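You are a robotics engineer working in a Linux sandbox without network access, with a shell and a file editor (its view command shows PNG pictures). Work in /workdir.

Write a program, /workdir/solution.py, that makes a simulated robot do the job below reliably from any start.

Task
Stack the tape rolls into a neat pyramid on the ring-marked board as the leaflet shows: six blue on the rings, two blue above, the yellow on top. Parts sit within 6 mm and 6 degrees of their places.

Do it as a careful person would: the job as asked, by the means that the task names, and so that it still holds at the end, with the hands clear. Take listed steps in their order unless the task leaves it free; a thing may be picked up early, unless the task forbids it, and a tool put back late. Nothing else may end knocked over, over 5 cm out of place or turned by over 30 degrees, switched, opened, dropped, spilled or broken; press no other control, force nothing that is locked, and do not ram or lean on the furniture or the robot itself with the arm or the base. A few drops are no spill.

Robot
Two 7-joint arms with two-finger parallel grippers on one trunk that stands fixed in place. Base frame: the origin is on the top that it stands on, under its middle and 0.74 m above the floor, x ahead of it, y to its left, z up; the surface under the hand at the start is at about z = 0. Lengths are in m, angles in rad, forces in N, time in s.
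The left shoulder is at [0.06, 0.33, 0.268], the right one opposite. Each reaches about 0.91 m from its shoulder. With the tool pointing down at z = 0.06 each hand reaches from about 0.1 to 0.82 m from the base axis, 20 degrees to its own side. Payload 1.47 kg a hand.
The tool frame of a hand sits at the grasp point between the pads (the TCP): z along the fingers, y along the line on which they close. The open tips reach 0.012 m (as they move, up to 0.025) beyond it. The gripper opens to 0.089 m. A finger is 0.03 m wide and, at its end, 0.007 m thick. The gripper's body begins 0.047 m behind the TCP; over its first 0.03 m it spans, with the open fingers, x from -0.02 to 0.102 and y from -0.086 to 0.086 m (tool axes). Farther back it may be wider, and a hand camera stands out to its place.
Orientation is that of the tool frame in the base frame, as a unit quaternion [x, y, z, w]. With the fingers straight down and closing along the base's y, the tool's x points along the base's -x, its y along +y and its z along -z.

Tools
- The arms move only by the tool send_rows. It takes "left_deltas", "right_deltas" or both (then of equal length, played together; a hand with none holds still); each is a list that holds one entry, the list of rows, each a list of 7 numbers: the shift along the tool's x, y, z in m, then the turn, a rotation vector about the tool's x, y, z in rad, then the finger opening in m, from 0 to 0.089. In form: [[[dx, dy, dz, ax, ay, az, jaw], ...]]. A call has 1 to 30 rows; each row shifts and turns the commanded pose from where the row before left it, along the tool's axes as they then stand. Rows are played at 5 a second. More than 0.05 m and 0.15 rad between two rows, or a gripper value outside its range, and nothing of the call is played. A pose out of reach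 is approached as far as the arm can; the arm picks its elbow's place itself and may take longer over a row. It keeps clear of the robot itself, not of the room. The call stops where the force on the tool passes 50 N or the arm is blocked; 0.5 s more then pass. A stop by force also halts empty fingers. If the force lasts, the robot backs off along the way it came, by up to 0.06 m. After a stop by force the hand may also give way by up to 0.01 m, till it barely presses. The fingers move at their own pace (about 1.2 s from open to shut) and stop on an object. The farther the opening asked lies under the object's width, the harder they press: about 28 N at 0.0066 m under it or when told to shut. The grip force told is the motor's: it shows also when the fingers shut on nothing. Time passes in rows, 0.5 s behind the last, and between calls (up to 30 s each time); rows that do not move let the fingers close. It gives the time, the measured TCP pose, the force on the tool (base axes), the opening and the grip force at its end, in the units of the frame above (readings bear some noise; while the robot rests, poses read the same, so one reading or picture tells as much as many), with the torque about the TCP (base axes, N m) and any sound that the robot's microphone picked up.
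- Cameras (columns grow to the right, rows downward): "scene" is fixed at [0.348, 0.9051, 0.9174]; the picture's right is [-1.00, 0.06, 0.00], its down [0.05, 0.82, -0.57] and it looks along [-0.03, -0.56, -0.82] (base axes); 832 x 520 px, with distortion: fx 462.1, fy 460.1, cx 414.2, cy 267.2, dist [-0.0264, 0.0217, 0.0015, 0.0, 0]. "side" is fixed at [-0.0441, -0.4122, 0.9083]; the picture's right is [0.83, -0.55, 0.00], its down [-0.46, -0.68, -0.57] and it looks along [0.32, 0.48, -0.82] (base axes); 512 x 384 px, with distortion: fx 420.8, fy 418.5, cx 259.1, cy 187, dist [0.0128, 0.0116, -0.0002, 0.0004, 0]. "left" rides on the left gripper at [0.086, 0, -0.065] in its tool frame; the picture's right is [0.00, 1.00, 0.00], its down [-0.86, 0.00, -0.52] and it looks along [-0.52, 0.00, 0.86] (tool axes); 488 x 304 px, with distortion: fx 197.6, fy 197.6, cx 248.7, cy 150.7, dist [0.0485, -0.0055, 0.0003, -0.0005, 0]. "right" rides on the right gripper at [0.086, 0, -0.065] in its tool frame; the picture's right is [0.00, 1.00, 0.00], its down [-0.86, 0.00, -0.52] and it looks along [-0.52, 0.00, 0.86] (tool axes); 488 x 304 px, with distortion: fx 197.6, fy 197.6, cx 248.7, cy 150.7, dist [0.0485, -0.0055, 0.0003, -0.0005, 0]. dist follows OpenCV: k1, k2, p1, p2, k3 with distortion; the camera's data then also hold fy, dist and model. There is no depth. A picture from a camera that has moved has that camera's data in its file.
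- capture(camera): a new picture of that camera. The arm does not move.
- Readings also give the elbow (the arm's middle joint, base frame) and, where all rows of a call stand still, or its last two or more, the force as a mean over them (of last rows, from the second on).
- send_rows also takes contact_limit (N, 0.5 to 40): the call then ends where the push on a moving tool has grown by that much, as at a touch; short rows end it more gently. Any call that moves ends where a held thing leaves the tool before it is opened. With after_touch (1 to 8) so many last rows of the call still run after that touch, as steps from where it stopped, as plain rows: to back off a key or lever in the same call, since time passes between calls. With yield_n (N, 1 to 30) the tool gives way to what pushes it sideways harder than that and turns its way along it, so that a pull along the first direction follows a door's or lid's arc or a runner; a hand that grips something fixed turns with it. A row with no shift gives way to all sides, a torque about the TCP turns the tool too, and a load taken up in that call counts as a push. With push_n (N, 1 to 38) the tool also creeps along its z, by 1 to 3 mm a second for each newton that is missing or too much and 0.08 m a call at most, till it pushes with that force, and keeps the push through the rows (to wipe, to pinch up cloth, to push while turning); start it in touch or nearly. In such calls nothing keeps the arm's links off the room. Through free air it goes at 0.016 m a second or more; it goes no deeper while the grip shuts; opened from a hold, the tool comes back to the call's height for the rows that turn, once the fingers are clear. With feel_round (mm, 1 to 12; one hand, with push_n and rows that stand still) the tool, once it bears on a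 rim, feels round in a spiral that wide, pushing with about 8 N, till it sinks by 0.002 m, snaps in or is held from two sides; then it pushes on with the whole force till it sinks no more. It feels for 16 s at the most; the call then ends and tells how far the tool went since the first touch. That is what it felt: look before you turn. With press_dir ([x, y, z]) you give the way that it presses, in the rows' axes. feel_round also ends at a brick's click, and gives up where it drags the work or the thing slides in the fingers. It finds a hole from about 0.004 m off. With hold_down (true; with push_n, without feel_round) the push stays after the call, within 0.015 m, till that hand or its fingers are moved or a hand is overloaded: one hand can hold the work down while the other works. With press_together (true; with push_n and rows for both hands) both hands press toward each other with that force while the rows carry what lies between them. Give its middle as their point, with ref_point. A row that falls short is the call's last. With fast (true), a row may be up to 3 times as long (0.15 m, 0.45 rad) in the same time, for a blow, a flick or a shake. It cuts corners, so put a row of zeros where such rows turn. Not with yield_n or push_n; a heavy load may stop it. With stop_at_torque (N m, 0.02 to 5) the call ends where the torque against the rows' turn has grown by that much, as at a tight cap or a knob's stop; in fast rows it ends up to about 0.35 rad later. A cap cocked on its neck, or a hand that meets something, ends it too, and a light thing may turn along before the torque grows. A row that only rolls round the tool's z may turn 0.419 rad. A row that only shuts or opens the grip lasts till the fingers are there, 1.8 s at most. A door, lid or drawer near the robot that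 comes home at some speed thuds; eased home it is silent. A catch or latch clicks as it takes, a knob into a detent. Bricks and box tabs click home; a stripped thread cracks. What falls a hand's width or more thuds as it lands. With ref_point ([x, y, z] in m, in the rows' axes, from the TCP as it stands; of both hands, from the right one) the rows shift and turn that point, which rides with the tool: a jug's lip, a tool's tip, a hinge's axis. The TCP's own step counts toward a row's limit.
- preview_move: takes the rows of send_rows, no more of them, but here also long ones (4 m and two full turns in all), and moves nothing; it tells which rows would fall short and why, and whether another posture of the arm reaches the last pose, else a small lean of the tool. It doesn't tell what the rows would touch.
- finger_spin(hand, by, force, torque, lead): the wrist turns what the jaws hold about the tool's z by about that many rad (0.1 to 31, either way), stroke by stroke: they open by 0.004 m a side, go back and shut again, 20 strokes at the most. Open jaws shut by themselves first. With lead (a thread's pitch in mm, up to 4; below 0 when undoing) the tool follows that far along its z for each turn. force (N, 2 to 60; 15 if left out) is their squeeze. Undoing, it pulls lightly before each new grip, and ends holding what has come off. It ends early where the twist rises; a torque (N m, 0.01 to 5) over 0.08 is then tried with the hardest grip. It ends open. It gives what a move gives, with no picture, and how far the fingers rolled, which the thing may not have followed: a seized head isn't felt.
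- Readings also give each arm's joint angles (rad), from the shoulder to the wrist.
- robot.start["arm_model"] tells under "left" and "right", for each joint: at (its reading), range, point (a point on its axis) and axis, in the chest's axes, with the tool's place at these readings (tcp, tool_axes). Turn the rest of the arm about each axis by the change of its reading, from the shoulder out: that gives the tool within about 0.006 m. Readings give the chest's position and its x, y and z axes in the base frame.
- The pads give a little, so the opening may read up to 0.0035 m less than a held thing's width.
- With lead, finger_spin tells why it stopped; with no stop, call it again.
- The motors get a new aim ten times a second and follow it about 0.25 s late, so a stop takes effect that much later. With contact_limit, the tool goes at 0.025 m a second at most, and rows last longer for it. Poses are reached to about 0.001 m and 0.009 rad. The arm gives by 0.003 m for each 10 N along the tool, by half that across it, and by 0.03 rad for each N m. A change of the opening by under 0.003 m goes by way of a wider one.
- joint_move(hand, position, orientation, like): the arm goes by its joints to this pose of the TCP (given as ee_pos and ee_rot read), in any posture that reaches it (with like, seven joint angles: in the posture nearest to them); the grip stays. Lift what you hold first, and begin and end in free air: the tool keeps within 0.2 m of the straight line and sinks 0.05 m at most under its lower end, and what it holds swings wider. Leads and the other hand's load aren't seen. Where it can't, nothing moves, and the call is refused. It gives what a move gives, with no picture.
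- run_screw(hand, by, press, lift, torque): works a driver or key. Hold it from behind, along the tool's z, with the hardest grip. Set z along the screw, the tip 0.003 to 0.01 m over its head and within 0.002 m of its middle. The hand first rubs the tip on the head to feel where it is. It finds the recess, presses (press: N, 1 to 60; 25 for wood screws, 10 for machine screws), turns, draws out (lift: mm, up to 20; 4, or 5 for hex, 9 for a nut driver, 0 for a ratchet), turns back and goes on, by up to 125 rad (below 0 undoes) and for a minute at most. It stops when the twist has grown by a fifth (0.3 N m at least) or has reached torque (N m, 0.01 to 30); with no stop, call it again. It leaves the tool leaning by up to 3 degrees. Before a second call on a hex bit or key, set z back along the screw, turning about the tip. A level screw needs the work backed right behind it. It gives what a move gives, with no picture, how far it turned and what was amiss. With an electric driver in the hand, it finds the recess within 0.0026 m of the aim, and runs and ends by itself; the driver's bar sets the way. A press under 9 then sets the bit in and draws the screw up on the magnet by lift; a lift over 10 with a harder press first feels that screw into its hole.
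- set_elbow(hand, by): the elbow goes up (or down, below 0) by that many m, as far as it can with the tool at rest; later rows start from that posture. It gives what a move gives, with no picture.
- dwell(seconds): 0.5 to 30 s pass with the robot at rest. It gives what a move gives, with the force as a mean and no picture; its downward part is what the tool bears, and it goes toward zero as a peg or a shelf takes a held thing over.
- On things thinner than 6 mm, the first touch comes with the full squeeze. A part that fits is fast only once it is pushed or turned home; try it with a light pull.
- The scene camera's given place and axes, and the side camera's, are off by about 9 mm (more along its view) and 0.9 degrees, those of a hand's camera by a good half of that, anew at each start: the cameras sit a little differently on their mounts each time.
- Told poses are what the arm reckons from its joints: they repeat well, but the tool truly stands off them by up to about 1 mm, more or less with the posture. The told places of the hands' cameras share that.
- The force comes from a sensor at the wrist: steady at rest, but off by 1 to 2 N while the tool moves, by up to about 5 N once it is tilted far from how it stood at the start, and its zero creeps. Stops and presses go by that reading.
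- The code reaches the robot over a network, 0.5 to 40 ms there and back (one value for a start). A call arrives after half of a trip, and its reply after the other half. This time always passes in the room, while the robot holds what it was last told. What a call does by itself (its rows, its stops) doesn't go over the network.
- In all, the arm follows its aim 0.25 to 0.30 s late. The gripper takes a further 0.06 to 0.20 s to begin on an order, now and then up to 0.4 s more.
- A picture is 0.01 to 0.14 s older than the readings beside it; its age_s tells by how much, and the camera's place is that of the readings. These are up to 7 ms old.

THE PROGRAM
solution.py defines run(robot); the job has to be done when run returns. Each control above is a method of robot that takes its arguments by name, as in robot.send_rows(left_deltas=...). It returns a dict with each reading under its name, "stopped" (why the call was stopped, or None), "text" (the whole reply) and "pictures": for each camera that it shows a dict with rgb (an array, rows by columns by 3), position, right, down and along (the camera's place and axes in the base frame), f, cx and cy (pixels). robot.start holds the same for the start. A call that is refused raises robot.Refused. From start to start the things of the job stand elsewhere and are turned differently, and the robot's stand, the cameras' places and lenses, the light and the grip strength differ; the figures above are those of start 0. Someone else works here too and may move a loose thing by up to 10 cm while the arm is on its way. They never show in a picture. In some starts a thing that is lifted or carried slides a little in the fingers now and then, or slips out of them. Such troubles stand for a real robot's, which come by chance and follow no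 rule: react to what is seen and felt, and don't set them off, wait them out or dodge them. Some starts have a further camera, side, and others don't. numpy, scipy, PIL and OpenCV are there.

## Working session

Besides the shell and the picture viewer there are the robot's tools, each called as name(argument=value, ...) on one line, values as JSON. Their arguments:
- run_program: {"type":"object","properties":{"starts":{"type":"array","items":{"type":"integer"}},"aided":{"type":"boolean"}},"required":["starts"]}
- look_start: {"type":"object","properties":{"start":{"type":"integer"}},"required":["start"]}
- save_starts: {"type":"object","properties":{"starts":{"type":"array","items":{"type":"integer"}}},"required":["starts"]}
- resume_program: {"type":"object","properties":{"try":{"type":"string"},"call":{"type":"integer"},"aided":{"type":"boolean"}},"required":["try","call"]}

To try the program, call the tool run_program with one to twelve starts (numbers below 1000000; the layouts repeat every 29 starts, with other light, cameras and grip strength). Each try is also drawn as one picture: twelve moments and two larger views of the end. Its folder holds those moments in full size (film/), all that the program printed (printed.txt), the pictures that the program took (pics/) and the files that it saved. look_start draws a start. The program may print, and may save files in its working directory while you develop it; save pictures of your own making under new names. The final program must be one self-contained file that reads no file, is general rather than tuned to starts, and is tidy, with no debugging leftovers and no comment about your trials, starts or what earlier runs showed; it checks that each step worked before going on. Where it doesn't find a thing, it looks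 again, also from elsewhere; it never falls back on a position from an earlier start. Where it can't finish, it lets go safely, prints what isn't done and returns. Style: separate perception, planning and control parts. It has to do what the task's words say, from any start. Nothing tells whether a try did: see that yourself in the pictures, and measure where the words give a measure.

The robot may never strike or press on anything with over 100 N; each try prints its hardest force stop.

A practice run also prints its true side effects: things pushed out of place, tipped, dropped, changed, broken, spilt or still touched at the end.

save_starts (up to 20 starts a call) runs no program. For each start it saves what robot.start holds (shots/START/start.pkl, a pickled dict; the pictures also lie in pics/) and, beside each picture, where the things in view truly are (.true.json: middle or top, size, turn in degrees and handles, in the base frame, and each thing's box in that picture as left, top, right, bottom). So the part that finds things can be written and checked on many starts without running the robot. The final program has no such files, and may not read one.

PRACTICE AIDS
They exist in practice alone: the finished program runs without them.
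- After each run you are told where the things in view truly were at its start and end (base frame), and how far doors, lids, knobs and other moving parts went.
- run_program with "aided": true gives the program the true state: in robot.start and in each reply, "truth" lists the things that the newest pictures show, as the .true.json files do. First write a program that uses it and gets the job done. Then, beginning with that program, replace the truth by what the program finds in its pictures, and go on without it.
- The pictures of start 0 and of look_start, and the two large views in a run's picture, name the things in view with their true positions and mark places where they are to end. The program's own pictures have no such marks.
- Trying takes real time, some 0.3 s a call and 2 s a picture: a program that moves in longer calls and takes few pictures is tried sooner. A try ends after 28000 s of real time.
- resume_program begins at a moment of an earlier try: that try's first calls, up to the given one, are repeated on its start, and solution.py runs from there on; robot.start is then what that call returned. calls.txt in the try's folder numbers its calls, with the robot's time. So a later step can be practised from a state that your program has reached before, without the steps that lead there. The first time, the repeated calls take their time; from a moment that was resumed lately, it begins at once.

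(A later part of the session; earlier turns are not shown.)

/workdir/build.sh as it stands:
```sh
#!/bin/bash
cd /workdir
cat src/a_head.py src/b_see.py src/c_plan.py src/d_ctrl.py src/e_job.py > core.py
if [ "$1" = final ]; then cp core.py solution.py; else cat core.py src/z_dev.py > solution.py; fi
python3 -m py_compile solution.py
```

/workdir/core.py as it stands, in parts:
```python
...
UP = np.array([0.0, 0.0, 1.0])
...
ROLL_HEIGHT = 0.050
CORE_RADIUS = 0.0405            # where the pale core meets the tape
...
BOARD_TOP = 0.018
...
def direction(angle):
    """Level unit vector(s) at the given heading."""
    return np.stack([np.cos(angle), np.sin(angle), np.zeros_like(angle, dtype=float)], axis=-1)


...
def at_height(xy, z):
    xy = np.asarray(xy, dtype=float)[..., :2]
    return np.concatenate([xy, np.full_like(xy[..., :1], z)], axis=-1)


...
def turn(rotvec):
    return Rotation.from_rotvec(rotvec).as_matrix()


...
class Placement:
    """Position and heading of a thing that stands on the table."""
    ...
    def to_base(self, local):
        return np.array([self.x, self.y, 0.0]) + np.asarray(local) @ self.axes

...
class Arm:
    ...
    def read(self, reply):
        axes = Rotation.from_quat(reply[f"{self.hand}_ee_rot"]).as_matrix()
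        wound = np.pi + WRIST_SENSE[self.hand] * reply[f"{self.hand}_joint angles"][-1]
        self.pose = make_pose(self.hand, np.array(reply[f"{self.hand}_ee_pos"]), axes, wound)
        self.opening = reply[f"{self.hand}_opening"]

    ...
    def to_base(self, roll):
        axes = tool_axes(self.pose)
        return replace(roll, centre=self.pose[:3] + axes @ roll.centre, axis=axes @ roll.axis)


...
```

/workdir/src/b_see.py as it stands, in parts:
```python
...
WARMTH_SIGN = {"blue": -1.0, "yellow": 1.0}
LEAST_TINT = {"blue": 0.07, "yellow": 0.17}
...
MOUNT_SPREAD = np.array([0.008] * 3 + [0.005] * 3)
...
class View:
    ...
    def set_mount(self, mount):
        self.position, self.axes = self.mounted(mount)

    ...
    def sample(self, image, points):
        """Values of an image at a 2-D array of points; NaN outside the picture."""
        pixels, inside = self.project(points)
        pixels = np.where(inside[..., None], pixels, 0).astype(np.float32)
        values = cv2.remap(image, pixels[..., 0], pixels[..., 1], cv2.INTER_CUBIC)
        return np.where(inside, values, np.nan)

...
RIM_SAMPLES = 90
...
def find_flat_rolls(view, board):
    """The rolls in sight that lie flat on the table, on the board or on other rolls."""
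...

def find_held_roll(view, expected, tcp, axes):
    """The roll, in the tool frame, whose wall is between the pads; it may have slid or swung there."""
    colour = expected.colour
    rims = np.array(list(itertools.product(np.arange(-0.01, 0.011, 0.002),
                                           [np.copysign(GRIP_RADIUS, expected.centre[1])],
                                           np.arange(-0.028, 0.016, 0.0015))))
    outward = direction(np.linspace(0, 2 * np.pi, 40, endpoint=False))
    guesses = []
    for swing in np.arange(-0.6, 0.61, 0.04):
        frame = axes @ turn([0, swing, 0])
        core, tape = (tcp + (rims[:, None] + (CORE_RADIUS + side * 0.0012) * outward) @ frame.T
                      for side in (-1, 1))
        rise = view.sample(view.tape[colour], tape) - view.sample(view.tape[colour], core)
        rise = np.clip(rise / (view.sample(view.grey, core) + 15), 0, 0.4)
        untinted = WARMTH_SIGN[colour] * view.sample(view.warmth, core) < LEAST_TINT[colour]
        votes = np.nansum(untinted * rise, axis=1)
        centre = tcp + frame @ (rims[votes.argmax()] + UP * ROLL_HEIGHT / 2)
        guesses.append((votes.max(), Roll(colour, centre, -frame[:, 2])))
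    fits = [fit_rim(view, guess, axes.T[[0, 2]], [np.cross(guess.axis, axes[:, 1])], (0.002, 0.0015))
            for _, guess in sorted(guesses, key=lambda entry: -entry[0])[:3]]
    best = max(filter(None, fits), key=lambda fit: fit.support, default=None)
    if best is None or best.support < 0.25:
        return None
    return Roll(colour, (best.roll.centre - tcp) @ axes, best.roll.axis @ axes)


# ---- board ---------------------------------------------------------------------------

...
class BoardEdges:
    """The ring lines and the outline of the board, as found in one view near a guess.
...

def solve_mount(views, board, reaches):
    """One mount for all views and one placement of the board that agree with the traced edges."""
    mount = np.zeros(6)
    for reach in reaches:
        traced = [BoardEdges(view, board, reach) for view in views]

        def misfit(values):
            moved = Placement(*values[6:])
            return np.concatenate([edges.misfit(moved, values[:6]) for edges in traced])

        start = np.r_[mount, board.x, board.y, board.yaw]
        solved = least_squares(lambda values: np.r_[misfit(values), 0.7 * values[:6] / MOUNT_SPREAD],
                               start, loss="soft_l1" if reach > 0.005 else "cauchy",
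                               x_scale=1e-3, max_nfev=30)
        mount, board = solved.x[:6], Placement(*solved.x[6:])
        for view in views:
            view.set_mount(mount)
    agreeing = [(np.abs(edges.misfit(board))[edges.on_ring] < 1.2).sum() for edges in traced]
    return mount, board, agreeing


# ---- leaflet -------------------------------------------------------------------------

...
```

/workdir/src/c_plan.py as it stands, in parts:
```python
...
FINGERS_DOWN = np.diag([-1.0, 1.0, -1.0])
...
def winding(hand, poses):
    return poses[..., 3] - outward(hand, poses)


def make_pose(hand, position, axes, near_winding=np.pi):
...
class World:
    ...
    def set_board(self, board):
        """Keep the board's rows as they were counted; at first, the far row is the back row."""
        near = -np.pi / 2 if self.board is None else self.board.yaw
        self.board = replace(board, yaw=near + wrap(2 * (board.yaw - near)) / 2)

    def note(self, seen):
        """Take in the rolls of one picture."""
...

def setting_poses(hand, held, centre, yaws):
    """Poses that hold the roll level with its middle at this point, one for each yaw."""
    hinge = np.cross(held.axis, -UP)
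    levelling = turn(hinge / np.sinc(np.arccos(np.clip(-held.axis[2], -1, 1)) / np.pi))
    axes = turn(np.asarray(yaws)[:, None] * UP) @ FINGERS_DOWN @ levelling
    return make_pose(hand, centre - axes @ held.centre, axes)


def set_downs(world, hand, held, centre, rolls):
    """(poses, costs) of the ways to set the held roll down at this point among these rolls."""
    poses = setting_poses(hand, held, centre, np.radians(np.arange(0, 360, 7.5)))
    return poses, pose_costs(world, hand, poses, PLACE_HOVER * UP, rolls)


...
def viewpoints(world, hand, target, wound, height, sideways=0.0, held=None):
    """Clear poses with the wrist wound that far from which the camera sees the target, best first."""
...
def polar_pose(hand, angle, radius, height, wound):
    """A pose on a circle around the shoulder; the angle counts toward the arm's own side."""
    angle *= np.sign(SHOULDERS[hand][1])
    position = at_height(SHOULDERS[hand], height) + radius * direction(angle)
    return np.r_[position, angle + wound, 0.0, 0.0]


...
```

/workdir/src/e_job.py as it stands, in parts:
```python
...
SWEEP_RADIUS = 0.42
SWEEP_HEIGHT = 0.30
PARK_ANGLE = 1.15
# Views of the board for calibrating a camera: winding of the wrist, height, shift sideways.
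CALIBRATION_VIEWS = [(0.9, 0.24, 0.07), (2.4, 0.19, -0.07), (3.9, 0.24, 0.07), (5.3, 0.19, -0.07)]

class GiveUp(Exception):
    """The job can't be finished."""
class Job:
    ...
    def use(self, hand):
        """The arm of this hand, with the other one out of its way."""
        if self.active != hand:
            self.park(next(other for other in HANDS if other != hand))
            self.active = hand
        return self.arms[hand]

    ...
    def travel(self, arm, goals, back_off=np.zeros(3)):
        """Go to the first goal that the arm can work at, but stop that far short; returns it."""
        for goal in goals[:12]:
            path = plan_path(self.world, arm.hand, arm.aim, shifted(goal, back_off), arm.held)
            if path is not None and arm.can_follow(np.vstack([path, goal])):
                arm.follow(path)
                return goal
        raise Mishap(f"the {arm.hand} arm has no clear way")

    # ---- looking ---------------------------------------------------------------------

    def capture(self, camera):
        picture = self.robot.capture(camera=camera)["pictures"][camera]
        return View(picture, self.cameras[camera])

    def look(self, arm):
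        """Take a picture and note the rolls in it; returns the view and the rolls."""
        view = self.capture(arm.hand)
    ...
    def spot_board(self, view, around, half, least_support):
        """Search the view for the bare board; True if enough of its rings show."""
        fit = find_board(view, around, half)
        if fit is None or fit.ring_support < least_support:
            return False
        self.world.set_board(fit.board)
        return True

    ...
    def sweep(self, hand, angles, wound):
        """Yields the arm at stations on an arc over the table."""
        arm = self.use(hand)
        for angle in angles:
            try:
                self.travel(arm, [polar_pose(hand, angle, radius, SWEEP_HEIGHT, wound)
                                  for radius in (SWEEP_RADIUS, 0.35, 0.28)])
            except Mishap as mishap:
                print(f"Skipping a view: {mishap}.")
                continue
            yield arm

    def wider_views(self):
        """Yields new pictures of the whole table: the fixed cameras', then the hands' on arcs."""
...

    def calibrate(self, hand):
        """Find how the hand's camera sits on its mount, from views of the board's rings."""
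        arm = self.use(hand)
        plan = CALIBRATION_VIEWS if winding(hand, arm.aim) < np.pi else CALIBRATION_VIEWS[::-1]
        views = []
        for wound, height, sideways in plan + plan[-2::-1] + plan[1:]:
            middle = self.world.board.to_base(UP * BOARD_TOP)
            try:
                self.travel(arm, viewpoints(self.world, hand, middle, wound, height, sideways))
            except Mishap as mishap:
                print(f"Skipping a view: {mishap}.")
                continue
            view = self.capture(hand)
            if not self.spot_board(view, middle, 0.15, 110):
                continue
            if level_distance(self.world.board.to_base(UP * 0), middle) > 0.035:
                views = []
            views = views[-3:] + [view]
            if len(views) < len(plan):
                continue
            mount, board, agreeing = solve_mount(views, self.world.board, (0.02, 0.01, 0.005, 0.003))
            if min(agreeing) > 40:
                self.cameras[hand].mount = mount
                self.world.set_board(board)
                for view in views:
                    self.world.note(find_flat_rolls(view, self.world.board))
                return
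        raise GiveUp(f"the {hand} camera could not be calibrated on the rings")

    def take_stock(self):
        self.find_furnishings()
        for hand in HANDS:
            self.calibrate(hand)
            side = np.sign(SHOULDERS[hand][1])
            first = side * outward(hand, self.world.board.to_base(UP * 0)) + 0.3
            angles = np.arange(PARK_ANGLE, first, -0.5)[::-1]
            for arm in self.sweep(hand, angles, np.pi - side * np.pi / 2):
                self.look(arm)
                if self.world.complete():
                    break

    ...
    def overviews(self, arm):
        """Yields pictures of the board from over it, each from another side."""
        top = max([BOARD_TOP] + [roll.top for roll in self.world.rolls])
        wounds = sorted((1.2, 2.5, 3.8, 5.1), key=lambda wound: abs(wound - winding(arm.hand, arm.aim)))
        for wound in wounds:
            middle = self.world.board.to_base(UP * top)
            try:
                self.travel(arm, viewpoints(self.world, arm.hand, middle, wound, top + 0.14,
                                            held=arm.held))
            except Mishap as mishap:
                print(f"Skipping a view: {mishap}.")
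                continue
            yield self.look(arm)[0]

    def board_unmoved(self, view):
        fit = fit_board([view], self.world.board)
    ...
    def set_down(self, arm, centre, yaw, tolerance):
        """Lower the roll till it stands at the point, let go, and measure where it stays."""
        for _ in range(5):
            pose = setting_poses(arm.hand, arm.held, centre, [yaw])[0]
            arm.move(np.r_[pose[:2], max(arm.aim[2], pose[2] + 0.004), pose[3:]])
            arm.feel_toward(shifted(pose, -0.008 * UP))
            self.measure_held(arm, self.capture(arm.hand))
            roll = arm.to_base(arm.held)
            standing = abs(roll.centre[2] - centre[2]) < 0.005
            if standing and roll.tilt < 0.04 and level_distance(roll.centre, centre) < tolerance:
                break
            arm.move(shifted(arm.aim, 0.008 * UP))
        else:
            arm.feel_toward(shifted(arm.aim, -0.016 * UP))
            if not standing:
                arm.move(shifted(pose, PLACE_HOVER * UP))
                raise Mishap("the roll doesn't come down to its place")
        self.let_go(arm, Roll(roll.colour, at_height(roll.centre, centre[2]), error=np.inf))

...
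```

```bash
cd /workdir && python3 - <<'EOF'
s=open('src/b_see.py').read()
old=s[s.index("def find_held_roll"):s.index("# ---- board")]
new='''def find_held_roll(view, expected, tcp, axes):
    """The held roll in the tool frame. The pads centre its wall, but it may slide along them."""
    colour = expected.colour
    centres = at_height(expected.centre, 0) + np.arange(-0.001, 0.042, 0.001)[:, None] * UP
    outward = direction(np.linspace(0, 2 * np.pi, RIM_SAMPLES, endpoint=False))
    rims = centres[:, None] - UP * ROLL_HEIGHT / 2
    core, tape = (tcp + (rims + (CORE_RADIUS + side * 0.0012) * outward) @ axes.T for side in (-1, 1))
    rise = view.sample(view.tape[colour], tape) - view.sample(view.tape[colour], core)
    rise = np.clip(rise / (0.3 * view.sample(view.grey, core) + 5), 0, 1)
    untinted = WARMTH_SIGN[colour] * view.sample(view.warmth, core) < LEAST_TINT[colour]
    votes = np.convolve(np.nansum(untinted * rise, axis=1) / RIM_SAMPLES, [0.25, 0.5, 0.25], "same")
    return replace(expected, centre=centres[votes.argmax()]) if votes.max() > 0.14 else None


'''
s=s.replace(old,new)
old=s[s.index("def solve_mount"):s.index("# ---- leaflet")]
new='''def solve_mount(views, board, expected, reaches):
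    """One mount for all views and one placement of the board that agree with the traced edges.

    Also tells for each view how many points of the rings agree.
    """
    mount = expected
    for reach in reaches:
        traced = [BoardEdges(view, board, reach) for view in views]

        def misfit(values):
            moved = Placement(*values[6:])
            return np.concatenate([edges.misfit(moved, values[:6]) for edges in traced]
                                  + [0.7 * (values[:6] - expected) / MOUNT_SPREAD])

        solved = least_squares(misfit, np.r_[mount, board.x, board.y, board.yaw], x_scale=1e-3,
                               loss="soft_l1" if reach > 0.005 else "cauchy", max_nfev=30)
        mount, board = solved.x[:6], Placement(*solved.x[6:])
        for view in views:
            view.set_mount(mount)
    agreeing = [(np.abs(edges.misfit(board))[edges.on_ring] < 1.2).sum() for edges in traced]
    return mount, board, agreeing


'''
s=s.replace(old,new)
open('src/b_see.py','w').write(s)

s=open('src/e_job.py').read()
old=s[s.index("    def calibrate("):s.index("    def take_stock")]
new='''    def board_views(self, arm, heights):
        """Yields pictures of the bare board from all round, at these heights in turn."""
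        plan = list(zip(CALIBRATION_VIEWS, itertools.cycle(heights)))
        if winding(arm.hand, arm.aim) > np.pi:
            plan.reverse()
        for (wound, sideways), height in plan:
            middle = self.world.board.to_base(UP * BOARD_TOP)
            if self.try_travel(arm, viewpoints(self.world, arm.hand, middle, wound, height, sideways)):
                yield self.capture(arm.hand)

    def calibrate(self, hand):
        """Find how the hand's camera sits on its mount: from above, then at working height."""
        arm, camera, world = self.use(hand), self.cameras[hand], self.world
        for _ in range(3):
            high = [view for view in self.board_views(arm, (0.24, 0.19))
                    if self.spot_board(view, world.board.to_base(UP * 0), 0.15, 110)]
            if len(high) < 3:
                continue
            mount, board, agreeing = solve_mount(high, world.board, camera.mount,
                                                 (0.02, 0.01, 0.005, 0.003))
            if min(agreeing) < 70:
                continue
            camera.mount = mount
            world.set_board(board)
            for view in high:
                world.note(find_flat_rolls(view, world.board))
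            low = list(self.board_views(arm, (0.1, 0.075)))
            if len(low) < 3:
                return
            mount, board, agreeing = solve_mount(low, world.board, camera.mount, (0.005, 0.003))
            if min(agreeing) > 25:
                camera.mount = mount
                world.set_board(board)
                return
        raise GiveUp(f"the {hand} camera could not be calibrated on the rings")

'''
s=s.replace(old,new)
s=s.replace('''# Views of the board for calibrating a camera: winding of the wrist, height, shift sideways.
CALIBRATION_VIEWS = [(0.9, 0.24, 0.07), (2.4, 0.19, -0.07), (3.9, 0.24, 0.07), (5.3, 0.19, -0.07)]''','''# Views of the board for calibrating a camera: winding of the wrist, and shift sideways.
CALIBRATION_VIEWS = [(0.9, 0.06), (2.4, -0.06), (3.9, 0.06), (5.3, -0.06)]''')
s=s.replace('''    # ---- looking ---''','''    def try_travel(self, arm, goals):
        """Like travel, for a view that can be done without; True if the arm got there."""
        try:
            self.travel(arm, goals)
        except Dropped:
            raise
        except Mishap as mishap:
            print(f"Skipping a view: {mishap}.")
            return False
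        return True

    # ---- looking ---''')
s=s.replace('''            try:
                self.travel(arm, [polar_pose(hand, angle, radius, SWEEP_HEIGHT, wound)
                                  for radius in (SWEEP_RADIUS, 0.35, 0.28)])
            except Mishap as mishap:
                print(f"Skipping a view: {mishap}.")
                continue
            yield arm
''','''            if self.try_travel(arm, [polar_pose(hand, angle, radius, SWEEP_HEIGHT, wound)
                                     for radius in (SWEEP_RADIUS, 0.35, 0.28)]):
                yield arm
''')
s=s.replace('''            try:
                self.travel(arm, viewpoints(self.world, arm.hand, middle, wound, top + 0.14,
                                            held=arm.held))
            except Mishap as mishap:
                print(f"Skipping a view: {mishap}.")
                continue
            yield self.look(arm)[0]
''','''            if self.try_travel(arm, viewpoints(self.world, arm.hand, middle, wound, top + 0.14,
                                               held=arm.held)):
                yield self.look(arm)[0]
''')
s=s.replace("if standing and roll.tilt < 0.04 and level_distance","if standing and level_distance")
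open('src/e_job.py','w').write(s)
s=open('src/c_plan.py').read()
old=s[s.index("def setting_poses"):s.index("def set_downs")]
new='''def setting_poses(hand, held, centre, yaws):
    """Upright poses that hold the roll with its middle at this point, one for each yaw."""
    axes = turn(np.asarray(yaws)[:, None] * UP) @ FINGERS_DOWN
    return make_pose(hand, centre - axes @ held.centre, axes)


'''
s=s.replace(old,new)
open('src/c_plan.py','w').write(s)
EOF
./build.sh; grep -n "leans" src/c_plan.py
```

```text
232:    angles, sides, leans = (grid.ravel() for grid in np.meshgrid(
235:    cos, sin = np.cos(leans)[:, None], np.sin(leans)[:, None]
241:    return poses, pose_costs(world, hand, poses, HOVER * roll.axis, others) + 10 * leans, sides
```

run_program(starts=[7,8,9,10,11,12,13,14,15,16,17,18], aided=true)

```text
start 7: the program ran to its end; ended at 388 s after 230 calls; force stops 0; side effects: none; picture: runs/008_start7/film.png
truly, at the start (base frame, m): ring-marked board middle [0.355, 0.2, 0.009], turned -90.0 degrees; tape roll middle [0.276, 0.527, 0.025], turned -130.0 degrees; tape roll middle [0.326, -0.087, 0.025], turned -84.0 degrees; tape roll middle [0.272, 0.681, 0.025], turned 19.0 degrees; tape roll middle [0.087, -0.199, 0.025], turned -125.0 degrees; tape roll middle [0.45, 0.459, 0.025], turned -100.0 degrees; tape roll middle [0.463, -0.096, 0.025], turned -159.0 degrees; tape roll middle [0.46, 0.639, 0.025], turned -173.0 degrees; tape roll middle [0.626, -0.15, 0.025], turned 178.0 degrees; tape roll middle [0.338, -0.317, 0.025], turned 163.0 degrees; leaflet middle [0.652, 0.201, 0.133], turned -88.0 degrees
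truly, at the end (base frame, m): ring-marked board middle [0.355, 0.2, 0.009], turned -90.0 degrees; tape roll middle [0.356, 0.254, 0.093], turned 177.0 degrees; tape roll middle [0.305, 0.202, 0.043], turned -60.0 degrees; tape roll middle [0.305, 0.304, 0.043], turned -23.0 degrees; tape roll middle [0.304, 0.1, 0.043], turned -24.0 degrees; tape roll middle [0.407, 0.202, 0.043], turned -136.0 degrees; tape roll middle [0.355, 0.151, 0.093], turned -147.0 degrees; tape roll middle [0.406, 0.304, 0.043], turned -177.0 degrees; tape roll middle [0.407, 0.1, 0.043], turned -145.0 degrees; tape roll middle [0.356, 0.203, 0.143], turned -150.0 degrees; clamp disc middle [0.37, -0.79, 0.007], turned -90.0 degrees
[81 122.0] Set down: blue roll, back row, at +0.000 m along the board, 0.5 mm off.
[99 155.8] Set down: blue roll, back row, at +0.102 m along the board, 1.7 mm off.
[118 190.2] Set down: blue roll, back row, at -0.102 m along the board, 1.1 mm off.
[136 224.4] Set down: blue roll, front row, at +0.102 m along the board, 1.9 mm off.
[155 259.9] Set down: blue roll, front row, at -0.102 m along the board, 1.1 mm off.
[171 286.6] Set down: blue roll, front row, at +0.000 m along the board, 1.1 mm off.
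[190 316.5] Set down: blue roll, second layer, at -0.051 m along the board, 2.0 mm off.
[206 342.5] Set down: blue roll, second layer, at +0.051 m along the board, 0.8 mm off.
[225 376.8] Set down: yellow roll, top, at +0.000 m along the board, 1.6 mm off.
[228 379.9] The pyramid stands.

start 8: the program ran to its end; ended at 364 s after 220 calls; force stops 0; side effects: none; picture: runs/008_start8/film.png
truly, at the start (base frame, m): ring-marked board middle [0.355, 0.25, 0.009], turned -90.0 degrees; tape roll middle [0.103, 0.499, 0.025], turned -44.0 degrees; tape roll middle [0.236, -0.01, 0.025], turned 95.0 degrees; tape roll middle [0.168, 0.651, 0.025], turned 115.0 degrees; tape roll middle [0.1, -0.128, 0.025], turned 90.0 degrees; tape roll middle [0.441, 0.514, 0.025], turned 8.0 degrees; tape roll middle [0.378, -0.027, 0.025], turned 151.0 degrees; tape roll middle [0.456, 0.675, 0.025], turned 104.0 degrees; tape roll middle [0.562, -0.042, 0.025], turned -89.0 degrees; tape roll middle [0.278, -0.21, 0.025], turned 168.0 degrees; leaflet middle [0.647, 0.299, 0.133], turned -89.0 degrees
truly, at the end (base frame, m): ring-marked board middle [0.355, 0.25, 0.009], turned -90.0 degrees; tape roll middle [0.354, 0.301, 0.093], turned -121.0 degrees; tape roll middle [0.304, 0.249, 0.043], turned -159.0 degrees; tape roll middle [0.302, 0.352, 0.043], turned 72.0 degrees; tape roll middle [0.354, 0.198, 0.093], turned 107.0 degrees; tape roll middle [0.405, 0.249, 0.043], turned -29.0 degrees; tape roll middle [0.303, 0.147, 0.043], turned 141.0 degrees; tape roll middle [0.405, 0.351, 0.043], turned 71.0 degrees; tape roll middle [0.405, 0.148, 0.043], turned -61.0 degrees; tape roll middle [0.355, 0.25, 0.143], turned -136.0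 degrees; clamp disc middle [0.37, -0.74, 0.007], turned -90.0 degrees; filter wheel middle [0.37, -0.875, 0.009], turned -65.0 degrees
[81 124.5] Set down: blue roll, back row, at +0.000 m along the board, 2.1 mm off.
[97 150.0] Set down: blue roll, back row, at +0.102 m along the board, 1.3 mm off.
[113 178.1] Set down: blue roll, back row, at -0.102 m along the board, 1.7 mm off.
[129 205.1] Set down: blue roll, front row, at -0.102 m along the board, 1.5 mm off.
[145 234.0] Set down: blue roll, front row, at +0.000 m along the board, 1.8 mm off.
[161 259.5] Set down: blue roll, front row, at +0.102 m along the board, 1.7 mm off.
[180 292.5] Set down: blue roll, second layer, at -0.051 m along the board, 1.7 mm off.
[196 321.4] Set down: blue roll, second layer, at +0.051 m along the board, 2.3 mm off.
[215 354.5] Set down: yellow roll, top, at +0.000 m along the board, 1.0 mm off.
[218 358.0] The pyramid stands.

start 9: the program ran to its end; ended at 380 s after 230 calls; force stops 0; side effects: none; picture: runs/008_start9/film.png
truly, at the start (base frame, m): ring-marked board middle [0.325, 0.102, 0.009], turned -177.0 degrees; tape roll middle [0.256, 0.389, 0.025], turned -35.0 degrees; tape roll middle [0.248, -0.107, 0.025], turned -79.0 degrees; tape roll middle [0.186, 0.551, 0.025], turned -114.0 degrees; tape roll middle [0.219, -0.306, 0.025], turned -118.0 degrees; tape roll middle [0.452, 0.324, 0.025], turned -60.0 degrees; tape roll middle [0.549, -0.264, 0.025], turned 110.0 degrees; tape roll middle [0.523, 0.511, 0.025], turned -14.0 degrees; tape roll middle [0.573, -0.124, 0.025], turned 72.0 degrees; tape roll middle [0.405, -0.222, 0.025], turned -111.0 degrees; leaflet middle [0.649, 0.18, 0.133], turned -90.0 degrees;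 clamp disc middle [0.37, -0.84, 0.007], turned -90.0 degrees; filter wheel middle [0.37, -0.975, 0.009], turned -65.0 degrees
truly, at the end (base frame, m): ring-marked board middle [0.325, 0.102, 0.009], turned -177.0 degrees; tape roll middle [0.275, 0.099, 0.093], turned -97.0 degrees; tape roll middle [0.226, 0.045, 0.043], turned -76.0 degrees; tape roll middle [0.221, 0.146, 0.043], turned 136.0 degrees; tape roll middle [0.328, 0.051, 0.043], turned -86.0 degrees; tape roll middle [0.323, 0.153, 0.043], turned -131.0 degrees; tape roll middle [0.431, 0.056, 0.043], turned 147.0 degrees; tape roll middle [0.425, 0.157, 0.043], turned -71.0 degrees; tape roll middle [0.376, 0.104, 0.093], turned 123.0 degrees; tape roll middle [0.325, 0.1, 0.143], turned -91.0 degrees; clamp disc middle [0.37, -0.84, 0.007], turned -90.0 degrees; filter wheel middle [0.37, -0.975, 0.009], turned -65.0 degrees
[85 131.8] Set down: blue roll, back row, at +0.000 m along the board, 0.6 mm off.
[101 155.7] Set down: blue roll, back row, at +0.102 m along the board, 1.2 mm off.
[120 191.5] Set down: blue roll, back row, at -0.102 m along the board, 1.6 mm off.
[139 227.5] Set down: blue roll, front row, at +0.102 m along the board, 2.0 mm off.
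[155 253.9] Set down: blue roll, front row, at +0.000 m along the board, 0.8 mm off.
[171 280.6] Set down: blue roll, front row, at -0.102 m along the board, 1.0 mm off.
[190 313.8] Set down: blue roll, second layer, at +0.051 m along the board, 1.1 mm off.
[206 341.0] Set down: blue roll, second layer, at -0.051 m along the board, 1.0 mm off.
[225 370.6] Set down: yellow roll, top, at +0.000 m along the board, 1.9 mm off.
[228 373.4] The pyramid stands.

start 10: the program ran to its end; ended at 374 s after 223 calls; force stops 0; side effects: none; picture: runs/008_start10/film.png
truly, at the start (base frame, m): ring-marked board middle [0.323, 0.267, 0.009], turned -90.0 degrees; tape roll middle [0.082, 0.54, 0.025], turned 112.0 degrees; tape roll middle [0.225, -0.036, 0.025], turned 108.0 degrees; tape roll middle [0.197, 0.785, 0.025], turned -162.0 degrees; tape roll middle [0.088, -0.175, 0.025], turned 22.0 degrees; tape roll middle [0.35, 0.527, 0.025], turned 78.0 degrees; tape roll middle [0.423, -0.03, 0.025], turned -172.0 degrees; tape roll middle [0.372, 0.72, 0.025], turned -9.0 degrees; tape roll middle [0.587, -0.101, 0.025], turned 166.0 degrees; tape roll middle [0.437, -0.218, 0.025], turned 145.0 degrees; leaflet middle [0.589, 0.304, 0.133], turned -92.0 degrees
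truly, at the end (base frame, m): ring-marked board middle [0.323, 0.267, 0.009], turned -90.0 degrees; tape roll middle [0.322, 0.317, 0.093], turned 20.0 degrees; tape roll middle [0.271, 0.266, 0.043], turned -116.0 degrees; tape roll middle [0.271, 0.368, 0.043], turned 65.0 degrees; tape roll middle [0.323, 0.216, 0.093], turned 88.0 degrees; tape roll middle [0.374, 0.266, 0.043], turned 32.0 degrees; tape roll middle [0.272, 0.165, 0.043], turned -120.0 degrees; tape roll middle [0.373, 0.368, 0.043], turned -54.0 degrees; tape roll middle [0.374, 0.164, 0.043], turned -146.0 degrees; tape roll middle [0.323, 0.267, 0.143], turned -171.0 degrees; clamp disc middle [0.32, -0.74, 0.007], turned -90.0 degrees; filter wheel middle [0.32, -0.875, 0.009], turned -65.0 degrees
[82 126.2] Set down: blue roll, back row, at +0.000 m along the board, 1.5 mm off.
[98 153.6] Set down: blue roll, back row, at +0.102 m along the board, 1.9 mm off.
[114 181.9] Set down: blue roll, back row, at -0.102 m along the board, 2.5 mm off.
[131 212.4] Set down: blue roll, front row, at +0.000 m along the board, 1.2 mm off.
[148 244.0] Set down: blue roll, front row, at -0.102 m along the board, 1.4 mm off.
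[164 269.7] Set down: blue roll, front row, at +0.102 m along the board, 1.3 mm off.
[183 302.4] Set down: blue roll, second layer, at +0.051 m along the board, 0.8 mm off.
[199 330.1] Set down: blue roll, second layer, at -0.051 m along the board, 1.7 mm off.
[218 363.8] Set down: yellow roll, top, at +0.000 m along the board, 0.6 mm off.
[221 367.1] The pyramid stands.

start 11: the program ran to its end; ended at 360 s after 220 calls; force stops 0; side effects: none; picture: runs/008_start11/film.png
truly, at the start (base frame, m): ring-marked board middle [0.355, 0.25, 0.009], turned -90.0 degrees; tape roll middle [0.223, 0.54, 0.025], turned -159.0 degrees; tape roll middle [0.147, 0.019, 0.025], turned 18.0 degrees; tape roll middle [0.218, 0.735, 0.025], turned 26.0 degrees; tape roll middle [0.262, -0.228, 0.025], turned -1.0 degrees; tape roll middle [0.368, 0.536, 0.025], turned 25.0 degrees; tape roll middle [0.349, -0.001, 0.025], turned 99.0 degrees; tape roll middle [0.521, 0.604, 0.025], turned 39.0 degrees; tape roll middle [0.555, -0.023, 0.025], turned -61.0 degrees; tape roll middle [0.507, -0.189, 0.025], turned -177.0 degrees; leaflet middle [0.661, 0.275, 0.133], turned -88.0 degrees
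truly, at the end (base frame, m): ring-marked board middle [0.355, 0.25, 0.009], turned -90.0 degrees; tape roll middle [0.354, 0.303, 0.093], turned 140.0 degrees; tape roll middle [0.303, 0.149, 0.043], turned -63.0 degrees; tape roll middle [0.303, 0.354, 0.043], turned -16.0 degrees; tape roll middle [0.354, 0.201, 0.093], turned 75.0 degrees; tape roll middle [0.404, 0.252, 0.043], turned -19.0 degrees; tape roll middle [0.302, 0.251, 0.043], turned -162.0 degrees; tape roll middle [0.404, 0.355, 0.043], turned 12.0 degrees; tape roll middle [0.405, 0.15, 0.043], turned -40.0 degrees; tape roll middle [0.355, 0.251, 0.143], turned -142.0 degrees; clamp disc middle [0.37, -0.74, 0.007], turned -90.0 degrees; filter wheel middle [0.37, -0.875, 0.009], turned -65.0 degrees
[81 124.5] Set down: blue roll, back row, at +0.000 m along the board, 1.3 mm off.
[97 149.8] Set down: blue roll, back row, at +0.102 m along the board, 1.0 mm off.
[113 177.2] Set down: blue roll, back row, at -0.102 m along the board, 2.0 mm off.
[129 205.2] Set down: blue roll, front row, at -0.102 m along the board, 2.3 mm off.
[145 233.1] Set down: blue roll, front row, at +0.000 m along the board, 0.5 mm off.
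[161 259.1] Set down: blue roll, front row, at +0.102 m along the board, 0.7 mm off.
[180 289.9] Set down: blue roll, second layer, at -0.051 m along the board, 1.9 mm off.
[196 318.4] Set down: blue roll, second layer, at +0.051 m along the board, 2.1 mm off.
[215 351.2] Set down: yellow roll, top, at +0.000 m along the board, 1.3 mm off.
[218 354.0] The pyramid stands.

start 12: the program ran to its end; ended at 368 s after 222 calls; force stops 0; side effects: none; picture: runs/008_start12/film.png
truly, at the start (base frame, m): ring-marked board middle [0.329, 0.248, 0.009], turned -90.0 degrees; tape roll middle [0.194, 0.518, 0.025], turned 13.0 degrees; tape roll middle [0.242, -0.023, 0.025], turned -55.0 degrees; tape roll middle [0.279, 0.696, 0.025], turned -61.0 degrees; tape roll middle [0.178, -0.214, 0.025], turned -76.0 degrees; tape roll middle [0.416, 0.54, 0.025], turned 86.0 degrees; tape roll middle [0.426, -0.039, 0.025], turned 166.0 degrees; tape roll middle [0.565, 0.614, 0.025], turned -163.0 degrees; tape roll middle [0.641, -0.03, 0.025], turned 47.0 degrees; tape roll middle [0.391, -0.249, 0.025], turned -112.0 degrees; leaflet middle [0.62, 0.291, 0.133], turned -83.0 degrees
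truly, at the end (base frame, m): ring-marked board middle [0.329, 0.248, 0.009], turned -90.0 degrees; tape roll middle [0.33, 0.299, 0.093], turned -52.0 degrees; tape roll middle [0.278, 0.249, 0.043], turned 12.0 degrees; tape roll middle [0.28, 0.35, 0.043], turned -154.0 degrees; tape roll middle [0.278, 0.147, 0.043], turned 69.0 degrees; tape roll middle [0.381, 0.248, 0.043], turned 43.0 degrees; tape roll middle [0.329, 0.197, 0.093], turned -174.0 degrees; tape roll middle [0.381, 0.35, 0.043], turned 179.0 degrees; tape roll middle [0.379, 0.145, 0.043], turned 46.0 degrees; tape roll middle [0.329, 0.248, 0.143], turned -67.0 degrees; clamp disc middle [0.37, -0.74, 0.007], turned -90.0 degrees; filter wheel middle [0.37, -0.875, 0.009], turned -65.0 degrees
[81 122.1] Set down: blue roll, back row, at +0.000 m along the board, 1.3 mm off.
[97 149.6] Set down: blue roll, back row, at +0.102 m along the board, 1.9 mm off.
[113 177.7] Set down: blue roll, back row, at -0.102 m along the board, 0.5 mm off.
[129 204.1] Set down: blue roll, front row, at +0.000 m along the board, 0.7 mm off.
[147 238.4] Set down: blue roll, front row, at +0.102 m along the board, 2.1 mm off.
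[163 267.3] Set down: blue roll, front row, at -0.102 m along the board, 1.5 mm off.
[182 299.4] Set down: blue roll, second layer, at -0.051 m along the board, 0.5 mm off.
[198 324.8] Set down: blue roll, second layer, at +0.051 m along the board, 0.6 mm off.
[217 358.1] Set down: yellow roll, top, at +0.000 m along the board, 0.5 mm off.
[220 361.2] The pyramid stands.

start 13: the program ran to its end; ended at 400 s after 229 calls; force stops 0; side effects: none; picture: runs/008_start13/film.png
truly, at the start (base frame, m): ring-marked board middle [0.304, 0.251, 0.009], turned -91.0 degrees; tape roll middle [0.091, 0.487, 0.025], turned -54.0 degrees; tape roll middle [0.221, -0.022, 0.025], turned -28.0 degrees; tape roll middle [0.203, 0.723, 0.025], turned -15.0 degrees; tape roll middle [0.244, -0.195, 0.025], turned -117.0 degrees; tape roll middle [0.365, 0.539, 0.025], turned 75.0 degrees; tape roll middle [0.372, -0.019, 0.025], turned 146.0 degrees; tape roll middle [0.373, 0.735, 0.025], turned -131.0 degrees; tape roll middle [0.544, -0.009, 0.025], turned 61.0 degrees; tape roll middle [0.495, -0.203, 0.025], turned 141.0 degrees; leaflet middle [0.581, 0.3, 0.133], turned -92.0 degrees
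truly, at the end (base frame, m): ring-marked board middle [0.304, 0.251, 0.009], turned -91.0 degrees; tape roll middle [0.307, 0.303, 0.093], turned -138.0 degrees; tape roll middle [0.253, 0.254, 0.043], turned -172.0 degrees; tape roll middle [0.256, 0.354, 0.043], turned -92.0 degrees; tape roll middle [0.252, 0.151, 0.043], turned 25.0 degrees; tape roll middle [0.355, 0.251, 0.043], turned 26.0 degrees; tape roll middle [0.304, 0.201, 0.093], turned -140.0 degrees; tape roll middle [0.356, 0.353, 0.043], turned -175.0 degrees; tape roll middle [0.353, 0.148, 0.043], turned 62.0 degrees; tape roll middle [0.305, 0.253, 0.143], turned 178.0 degrees; clamp disc middle [0.32, -0.74, 0.007], turned -90.0 degrees; filter wheel middle [0.32, -0.875, 0.009], turned -65.0 degrees
[82 129.9] Set down: blue roll, back row, at +0.000 m along the board, 0.5 mm off.
[98 156.5] Set down: blue roll, back row, at +0.102 m along the board, 1.0 mm off.
[114 185.9] Set down: blue roll, back row, at -0.102 m along the board, 0.9 mm off.
[134 225.9] Set down: blue roll, front row, at +0.000 m along the board, 2.3 mm off.
[153 263.1] Set down: blue roll, front row, at -0.102 m along the board, 2.1 mm off.
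[170 297.5] Set down: blue roll, front row, at +0.102 m along the board, 1.5 mm off.
[189 329.6] Set down: blue roll, second layer, at -0.051 m along the board, 2.4 mm off.
[205 356.4] Set down: blue roll, second layer, at +0.051 m along the board, 1.5 mm off.
[224 389.8] Set down: yellow roll, top, at +0.000 m along the board, 2.3 mm off.
[227 393.0] The pyramid stands.

start 14: the program ran to its end; ended at 373 s after 226 calls; force stops 0; side effects: none; picture: runs/008_start14/film.png
truly, at the start (base frame, m): ring-marked board middle [0.335, 0.193, 0.009], turned -7.0 degrees; tape roll middle [0.196, 0.478, 0.025], turned -62.0 degrees; tape roll middle [0.268, -0.072, 0.025], turned -74.0 degrees; tape roll middle [0.294, 0.628, 0.025], turned 67.0 degrees; tape roll middle [0.195, -0.286, 0.025], turned -138.0 degrees; tape roll middle [0.405, 0.443, 0.025], turned 81.0 degrees; tape roll middle [0.426, -0.045, 0.025], turned 152.0 degrees; tape roll middle [0.562, 0.635, 0.025], turned 22.0 degrees; tape roll middle [0.609, -0.132, 0.025], turned 146.0 degrees; tape roll middle [0.435, -0.238, 0.025], turned -178.0 degrees; leaflet middle [0.648, 0.223, 0.133], turned -89.0 degrees
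truly, at the end (base frame, m): ring-marked board middle [0.335, 0.193, 0.009], turned -7.0 degrees; tape roll middle [0.285, 0.2, 0.093], turned -140.0 degrees; tape roll middle [0.238, 0.256, 0.043], turned -119.0 degrees; tape roll middle [0.341, 0.245, 0.043], turned 62.0 degrees; tape roll middle [0.228, 0.156, 0.043], turned 133.0 degrees; tape roll middle [0.386, 0.188, 0.093], turned 19.0 degrees; tape roll middle [0.328, 0.142, 0.043], turned 180.0 degrees; tape roll middle [0.442, 0.232, 0.043], turned -29.0 degrees; tape roll middle [0.43, 0.131, 0.043], turned 180.0 degrees; tape roll middle [0.336, 0.193, 0.143], turned -149.0 degrees; clamp disc middle [0.37, -0.79, 0.007], turned -90.0 degrees; filter wheel middle [0.37, -0.925, 0.009], turned -65.0 degrees
[79 115.1] Set down: blue roll, back row, at -0.102 m along the board, 2.2 mm off.
[98 151.2] Set down: blue roll, back row, at +0.000 m along the board, 1.6 mm off.
[114 179.6] Set down: blue roll, back row, at +0.102 m along the board, 1.3 mm off.
[132 212.6] Set down: blue roll, front row, at -0.102 m along the board, 1.0 mm off.
[148 236.7] Set down: blue roll, front row, at +0.000 m along the board, 1.2 mm off.
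[164 263.4] Set down: blue roll, front row, at +0.102 m along the board, 0.7 mm off.
[186 306.7] Set down: blue roll, second layer, at -0.051 m along the board, 0.7 mm off.
[202 332.3] Set down: blue roll, second layer, at +0.051 m along the board, 0.7 mm off.
[221 363.9] Set down: yellow roll, top, at +0.000 m along the board, 0.5 mm off.
[224 366.9] The pyramid stands.

start 15: the program ran to its end; ended at 201 s after 132 calls; force stops 0; side effects: none; picture: runs/008_start15/film.png
truly, at the start (base frame, m): ring-marked board middle [0.278, -0.108, 0.009], turned 166.0 degrees; tape roll middle [0.15, 0.147, 0.025], turned -47.0 degrees; tape roll middle [0.218, -0.353, 0.025], turned -67.0 degrees; tape roll middle [0.307, 0.344, 0.025], turned 105.0 degrees; tape roll middle [0.164, -0.508, 0.025], turned -120.0 degrees; tape roll middle [0.424, 0.139, 0.025], turned -122.0 degrees; tape roll middle [0.404, -0.361, 0.025], turned 143.0 degrees; tape roll middle [0.456, 0.312, 0.025], turned 65.0 degrees; tape roll middle [0.632, -0.367, 0.025], turned -177.0 degrees; tape roll middle [0.308, -0.519, 0.025], turned -95.0 degrees; leaflet middle [0.623, -0.037, 0.133], turned -92.0 degrees
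truly, at the end (base frame, m): ring-marked board middle [0.278, -0.108, 0.009], turned 166.0 degrees; tape roll middle [0.192, -0.033, 0.043], turned -90.0 degrees; tape roll middle [0.22, -0.327, 0.025], turned -60.0 degrees; tape roll middle [0.29, -0.057, 0.043], turned 84.0 degrees; tape roll middle [0.164, -0.508, 0.025], turned -120.0 degrees; tape roll middle [0.424, 0.139, 0.025], turned -122.0 degrees; tape roll middle [0.404, -0.361, 0.025], turned 143.0 degrees; tape roll middle [0.39, -0.082, 0.043], turned 15.0 degrees; tape roll middle [0.632, -0.367, 0.025], turned -177.0 degrees; tape roll middle [0.308, -0.519, 0.025], turned -95.0 degrees
ear way.
[132 201.0] Trying again: the left arm has no clear way.
[132 201.0] Trying again: the left arm has no clear way.
[132 201.0] Trying again: the left arm has no clear way.
[132 201.0] Trying again: the left arm has no clear way.
[132 201.0] Trying again: the left arm has no clear way.
[132 201.0] Trying again: the left arm has no clear way.
[132 201.0] Trying again: the left arm has no clear way.
[132 201.0] Trying again: the left arm has no clear way.
[132 201.0] Trying again: the left arm has no clear way.
[132 201.0] Trying again: the left arm has no clear way.
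[132 201.0] Trying again: the left arm has no clear way.
[132 201.0] Trying again: the left arm has no clear way.
[132 201.0] Trying again: the left arm has no clear way.
[132 201.0] Trying again: the left arm has no clear way.
[132 201.0] Trying again: the left arm has no clear way.
[132 201.0] Trying again: the left arm has no clear way.
[132 201.0] Trying again: the left arm has no clear way.
[132 201.0] Trying again: the left arm has no clear way.
[132 201.0] Trying again: the left arm has no clear way.
[132 201.0] Trying again: the left arm has no clear way.
[132 201.0] Trying again: the left arm has no clear way.
[132 201.0] Trying again: the left arm has no clear way.
[132 201.0] Trying again: the left arm has no clear way.
[132 201.0] Trying again: the left arm has no clear way.
[132 201.0] Trying again: the left arm has no clear way.
[132 201.0] Trying again: the left arm has no clear way.
[132 201.0] Trying again: the left arm has no clear way.
[132 201.0] Trying again: the left arm has no clear way.
[132 201.0] Trying again: the left arm has no clear way.
[132 201.0] Trying again: the left arm has no clear way.
[132 201.0] Trying again: the left arm has no clear way.
[132 201.0] Trying again: the left arm has no clear way.
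[132 201.0] Trying again: the left arm has no clear way.
[132 201.0] Trying again: the left arm has no clear way.
[132 201.0] Stopping: too many tries.
[132 201.0] Not done: blue roll, front row, at -0.102 m along the board.
[132 201.0] Not done: blue roll, front row, at +0.000 m along the board.
[132 201.0] Not done: blue roll, front row, at +0.102 m along the board.
[132 201.0] Not done: blue roll, second layer, at -0.051 m along the board.
[132 201.0] Not done: blue roll, second layer, at +0.051 m along the board.
[132 201.0] Not done: yellow roll, top, at +0.000 m along the board.
[132 201.0] The left arm stays where it is: the left arm has no clear way.

start 16: the program ran to its end; ended at 368 s after 221 calls; force stops 0; side effects: none; picture: runs/008_start16/film.png
truly, at the start (base frame, m): ring-marked board middle [0.342, 0.242, 0.009], turned -180.0 degrees; tape roll middle [0.284, 0.471, 0.025], turned 160.0 degrees; tape roll middle [0.264, -0.08, 0.025], turned -2.0 degrees; tape roll middle [0.24, 0.674, 0.025], turned -118.0 degrees; tape roll middle [0.266, -0.241, 0.025], turned 39.0 degrees; tape roll middle [0.447, 0.471, 0.025], turned -105.0 degrees; tape roll middle [0.403, -0.013, 0.025], turned 48.0 degrees; tape roll middle [0.512, 0.629, 0.025], turned -148.0 degrees; tape roll middle [0.696, -0.066, 0.025], turned 100.0 degrees; tape roll middle [0.554, -0.135, 0.025], turned -30.0 degrees; leaflet middle [0.65, 0.26, 0.133], turned -89.0 degrees
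truly, at the end (base frame, m): ring-marked board middle [0.342, 0.242, 0.009], turned -180.0 degrees; tape roll middle [0.292, 0.241, 0.093], turned 108.0 degrees; tape roll middle [0.24, 0.291, 0.043], turned -60.0 degrees; tape roll middle [0.344, 0.293, 0.043], turned -115.0 degrees; tape roll middle [0.243, 0.19, 0.043], turned 67.0 degrees; tape roll middle [0.394, 0.242, 0.093], turned -144.0 degrees; tape roll middle [0.344, 0.19, 0.043], turned 144.0 degrees; tape roll middle [0.445, 0.293, 0.043], turned -144.0 degrees; tape roll middle [0.446, 0.192, 0.043], turned 129.0 degrees; tape roll middle [0.343, 0.242, 0.143], turned -6.0 degrees; clamp disc middle [0.37, -0.79, 0.007], turned -90.0 degrees
[79 124.0] Set down: blue roll, back row, at -0.102 m along the board, 1.4 mm off.
[95 152.6] Set down: blue roll, back row, at +0.102 m along the board, 1.6 mm off.
[111 179.3] Set down: blue roll, back row, at +0.000 m along the board, 1.2 mm off.
[127 205.8] Set down: blue roll, front row, at +0.102 m along the board, 1.0 mm off.
[146 242.4] Set down: blue roll, front row, at +0.000 m along the board, 2.1 mm off.
[162 269.9] Set down: blue roll, front row, at -0.102 m along the board, 1.9 mm off.
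[181 299.6] Set down: blue roll, second layer, at +0.051 m along the board, 1.6 mm off.
[197 325.9] Set down: blue roll, second layer, at -0.051 m along the board, 1.7 mm off.
[216 358.5] Set down: yellow roll, top, at +0.000 m along the board, 1.7 mm off.
[219 361.6] The pyramid stands.

start 17: the program ran to its end; ended at 404 s after 242 calls; force stops 0; side effects: none; picture: runs/008_start17/film.png
truly, at the start (base frame, m): ring-marked board middle [0.347, 0.012, 0.009], turned -91.0 degrees; tape roll middle [0.105, 0.155, 0.025], turned -97.0 degrees; tape roll middle [0.259, -0.287, 0.025], turned -35.0 degrees; tape roll middle [0.222, 0.457, 0.025], turned 179.0 degrees; tape roll middle [0.159, -0.45, 0.025], turned -147.0 degrees; tape roll middle [0.413, 0.274, 0.025], turned 98.0 degrees; tape roll middle [0.433, -0.299, 0.025], turned 157.0 degrees; tape roll middle [0.411, 0.445, 0.025], turned -77.0 degrees; tape roll middle [0.613, -0.287, 0.025], turned -43.0 degrees; tape roll middle [0.505, -0.463, 0.025], turned 67.0 degrees; leaflet middle [0.617, 0.025, 0.133], turned -98.0 degrees
truly, at the end (base frame, m): ring-marked board middle [0.347, 0.012, 0.009], turned -91.0 degrees; tape roll middle [0.348, 0.063, 0.093], turned -126.0 degrees; tape roll middle [0.347, -0.039, 0.093], turned -17.0 degrees; tape roll middle [0.299, 0.115, 0.043], turned -1.0 degrees; tape roll middle [0.293, -0.09, 0.043], turned 53.0 degrees; tape roll middle [0.296, 0.014, 0.043], turned -19.0 degrees; tape roll middle [0.397, -0.091, 0.043], turned -171.0 degrees; tape roll middle [0.4, 0.112, 0.043], turned -66.0 degrees; tape roll middle [0.4, 0.01, 0.043], turned -24.0 degrees; tape roll middle [0.348, 0.011, 0.143], turned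 131.0 degrees; clamp disc middle [0.37, -0.99, 0.007], turned -90.0 degrees
[90 128.9] Set down: blue roll, back row, at +0.000 m along the board, 2.0 mm off.
[106 152.9] Set down: blue roll, back row, at +0.102 m along the board, 1.8 mm off.
[124 184.9] Set down: blue roll, back row, at -0.102 m along the board, 1.8 mm off.
[143 222.3] Set down: blue roll, front row, at +0.102 m along the board, 0.5 mm off.
[162 259.5] Set down: blue roll, front row, at -0.102 m along the board, 2.1 mm off.
[178 288.0] Set down: blue roll, front row, at +0.000 m along the board, 1.5 mm off.
[201 331.2] Set down: blue roll, second layer, at -0.051 m along the board, 0.1 mm off.
[217 357.5] Set down: blue roll, second layer, at +0.051 m along the board, 1.4 mm off.
[236 390.9] Set down: yellow roll, top, at +0.000 m along the board, 1.3 mm off.
[239 394.1] The pyramid stands.

start 18: the program ran to its end; ended at 408 s after 234 calls; force stops 0; side effects: none; picture: runs/008_start18/film.png
truly, at the start (base frame, m): ring-marked board middle [0.319, 0.119, 0.009], turned 167.0 degrees; tape roll middle [0.277, 0.376, 0.025], turned -65.0 degrees; tape roll middle [0.198, -0.196, 0.025], turned -2.0 degrees; tape roll middle [0.132, 0.527, 0.025], turned 6.0 degrees; tape roll middle [0.278, -0.399, 0.025], turned 37.0 degrees; tape roll middle [0.439, 0.37, 0.025], turned 162.0 degrees; tape roll middle [0.357, -0.15, 0.025], turned 128.0 degrees; tape roll middle [0.426, 0.54, 0.025], turned -164.0 degrees; tape roll middle [0.537, -0.18, 0.025], turned 77.0 degrees; tape roll middle [0.428, -0.314, 0.025], turned -174.0 degrees; leaflet middle [0.65, 0.136, 0.133], turned -87.0 degrees
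truly, at the end (base frame, m): ring-marked board middle [0.319, 0.119, 0.009], turned 167.0 degrees; tape roll middle [0.269, 0.13, 0.093], turned -140.0 degrees; tape roll middle [0.21, 0.091, 0.043], turned 174.0 degrees; tape roll middle [0.331, 0.168, 0.043], turned -99.0 degrees; tape roll middle [0.308, 0.069, 0.043], turned -67.0 degrees; tape roll middle [0.369, 0.107, 0.093], turned 89.0 degrees; tape roll middle [0.232, 0.191, 0.043], turned 98.0 degrees; tape roll middle [0.431, 0.146, 0.043], turned 75.0 degrees; tape roll middle [0.408, 0.046, 0.043], turned 102.0 degrees; tape roll middle [0.32, 0.119, 0.143], turned -116.0 degrees
[82 119.7] Set down: blue roll, back row, at -0.102 m along the board, 1.4 mm off.
[101 159.5] Set down: blue roll, back row, at +0.000 m along the board, 1.9 mm off.
[117 187.4] Set down: blue roll, back row, at +0.102 m along the board, 2.2 mm off.
[136 227.3] Set down: blue roll, front row, at +0.000 m along the board, 0.6 mm off.
[153 261.5] Set down: blue roll, front row, at -0.102 m along the board, 1.7 mm off.
[169 288.0] Set down: blue roll, front row, at +0.102 m along the board, 1.9 mm off.
[191 327.9] Set down: blue roll, second layer, at -0.051 m along the board, 1.2 mm off.
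[207 354.6] Set down: blue roll, second layer, at +0.051 m along the board, 1.5 mm off.
[228 393.8] Set down: yellow roll, top, at +0.000 m along the board, 1.1 mm off.
[231 397.4] The pyramid stands.
```

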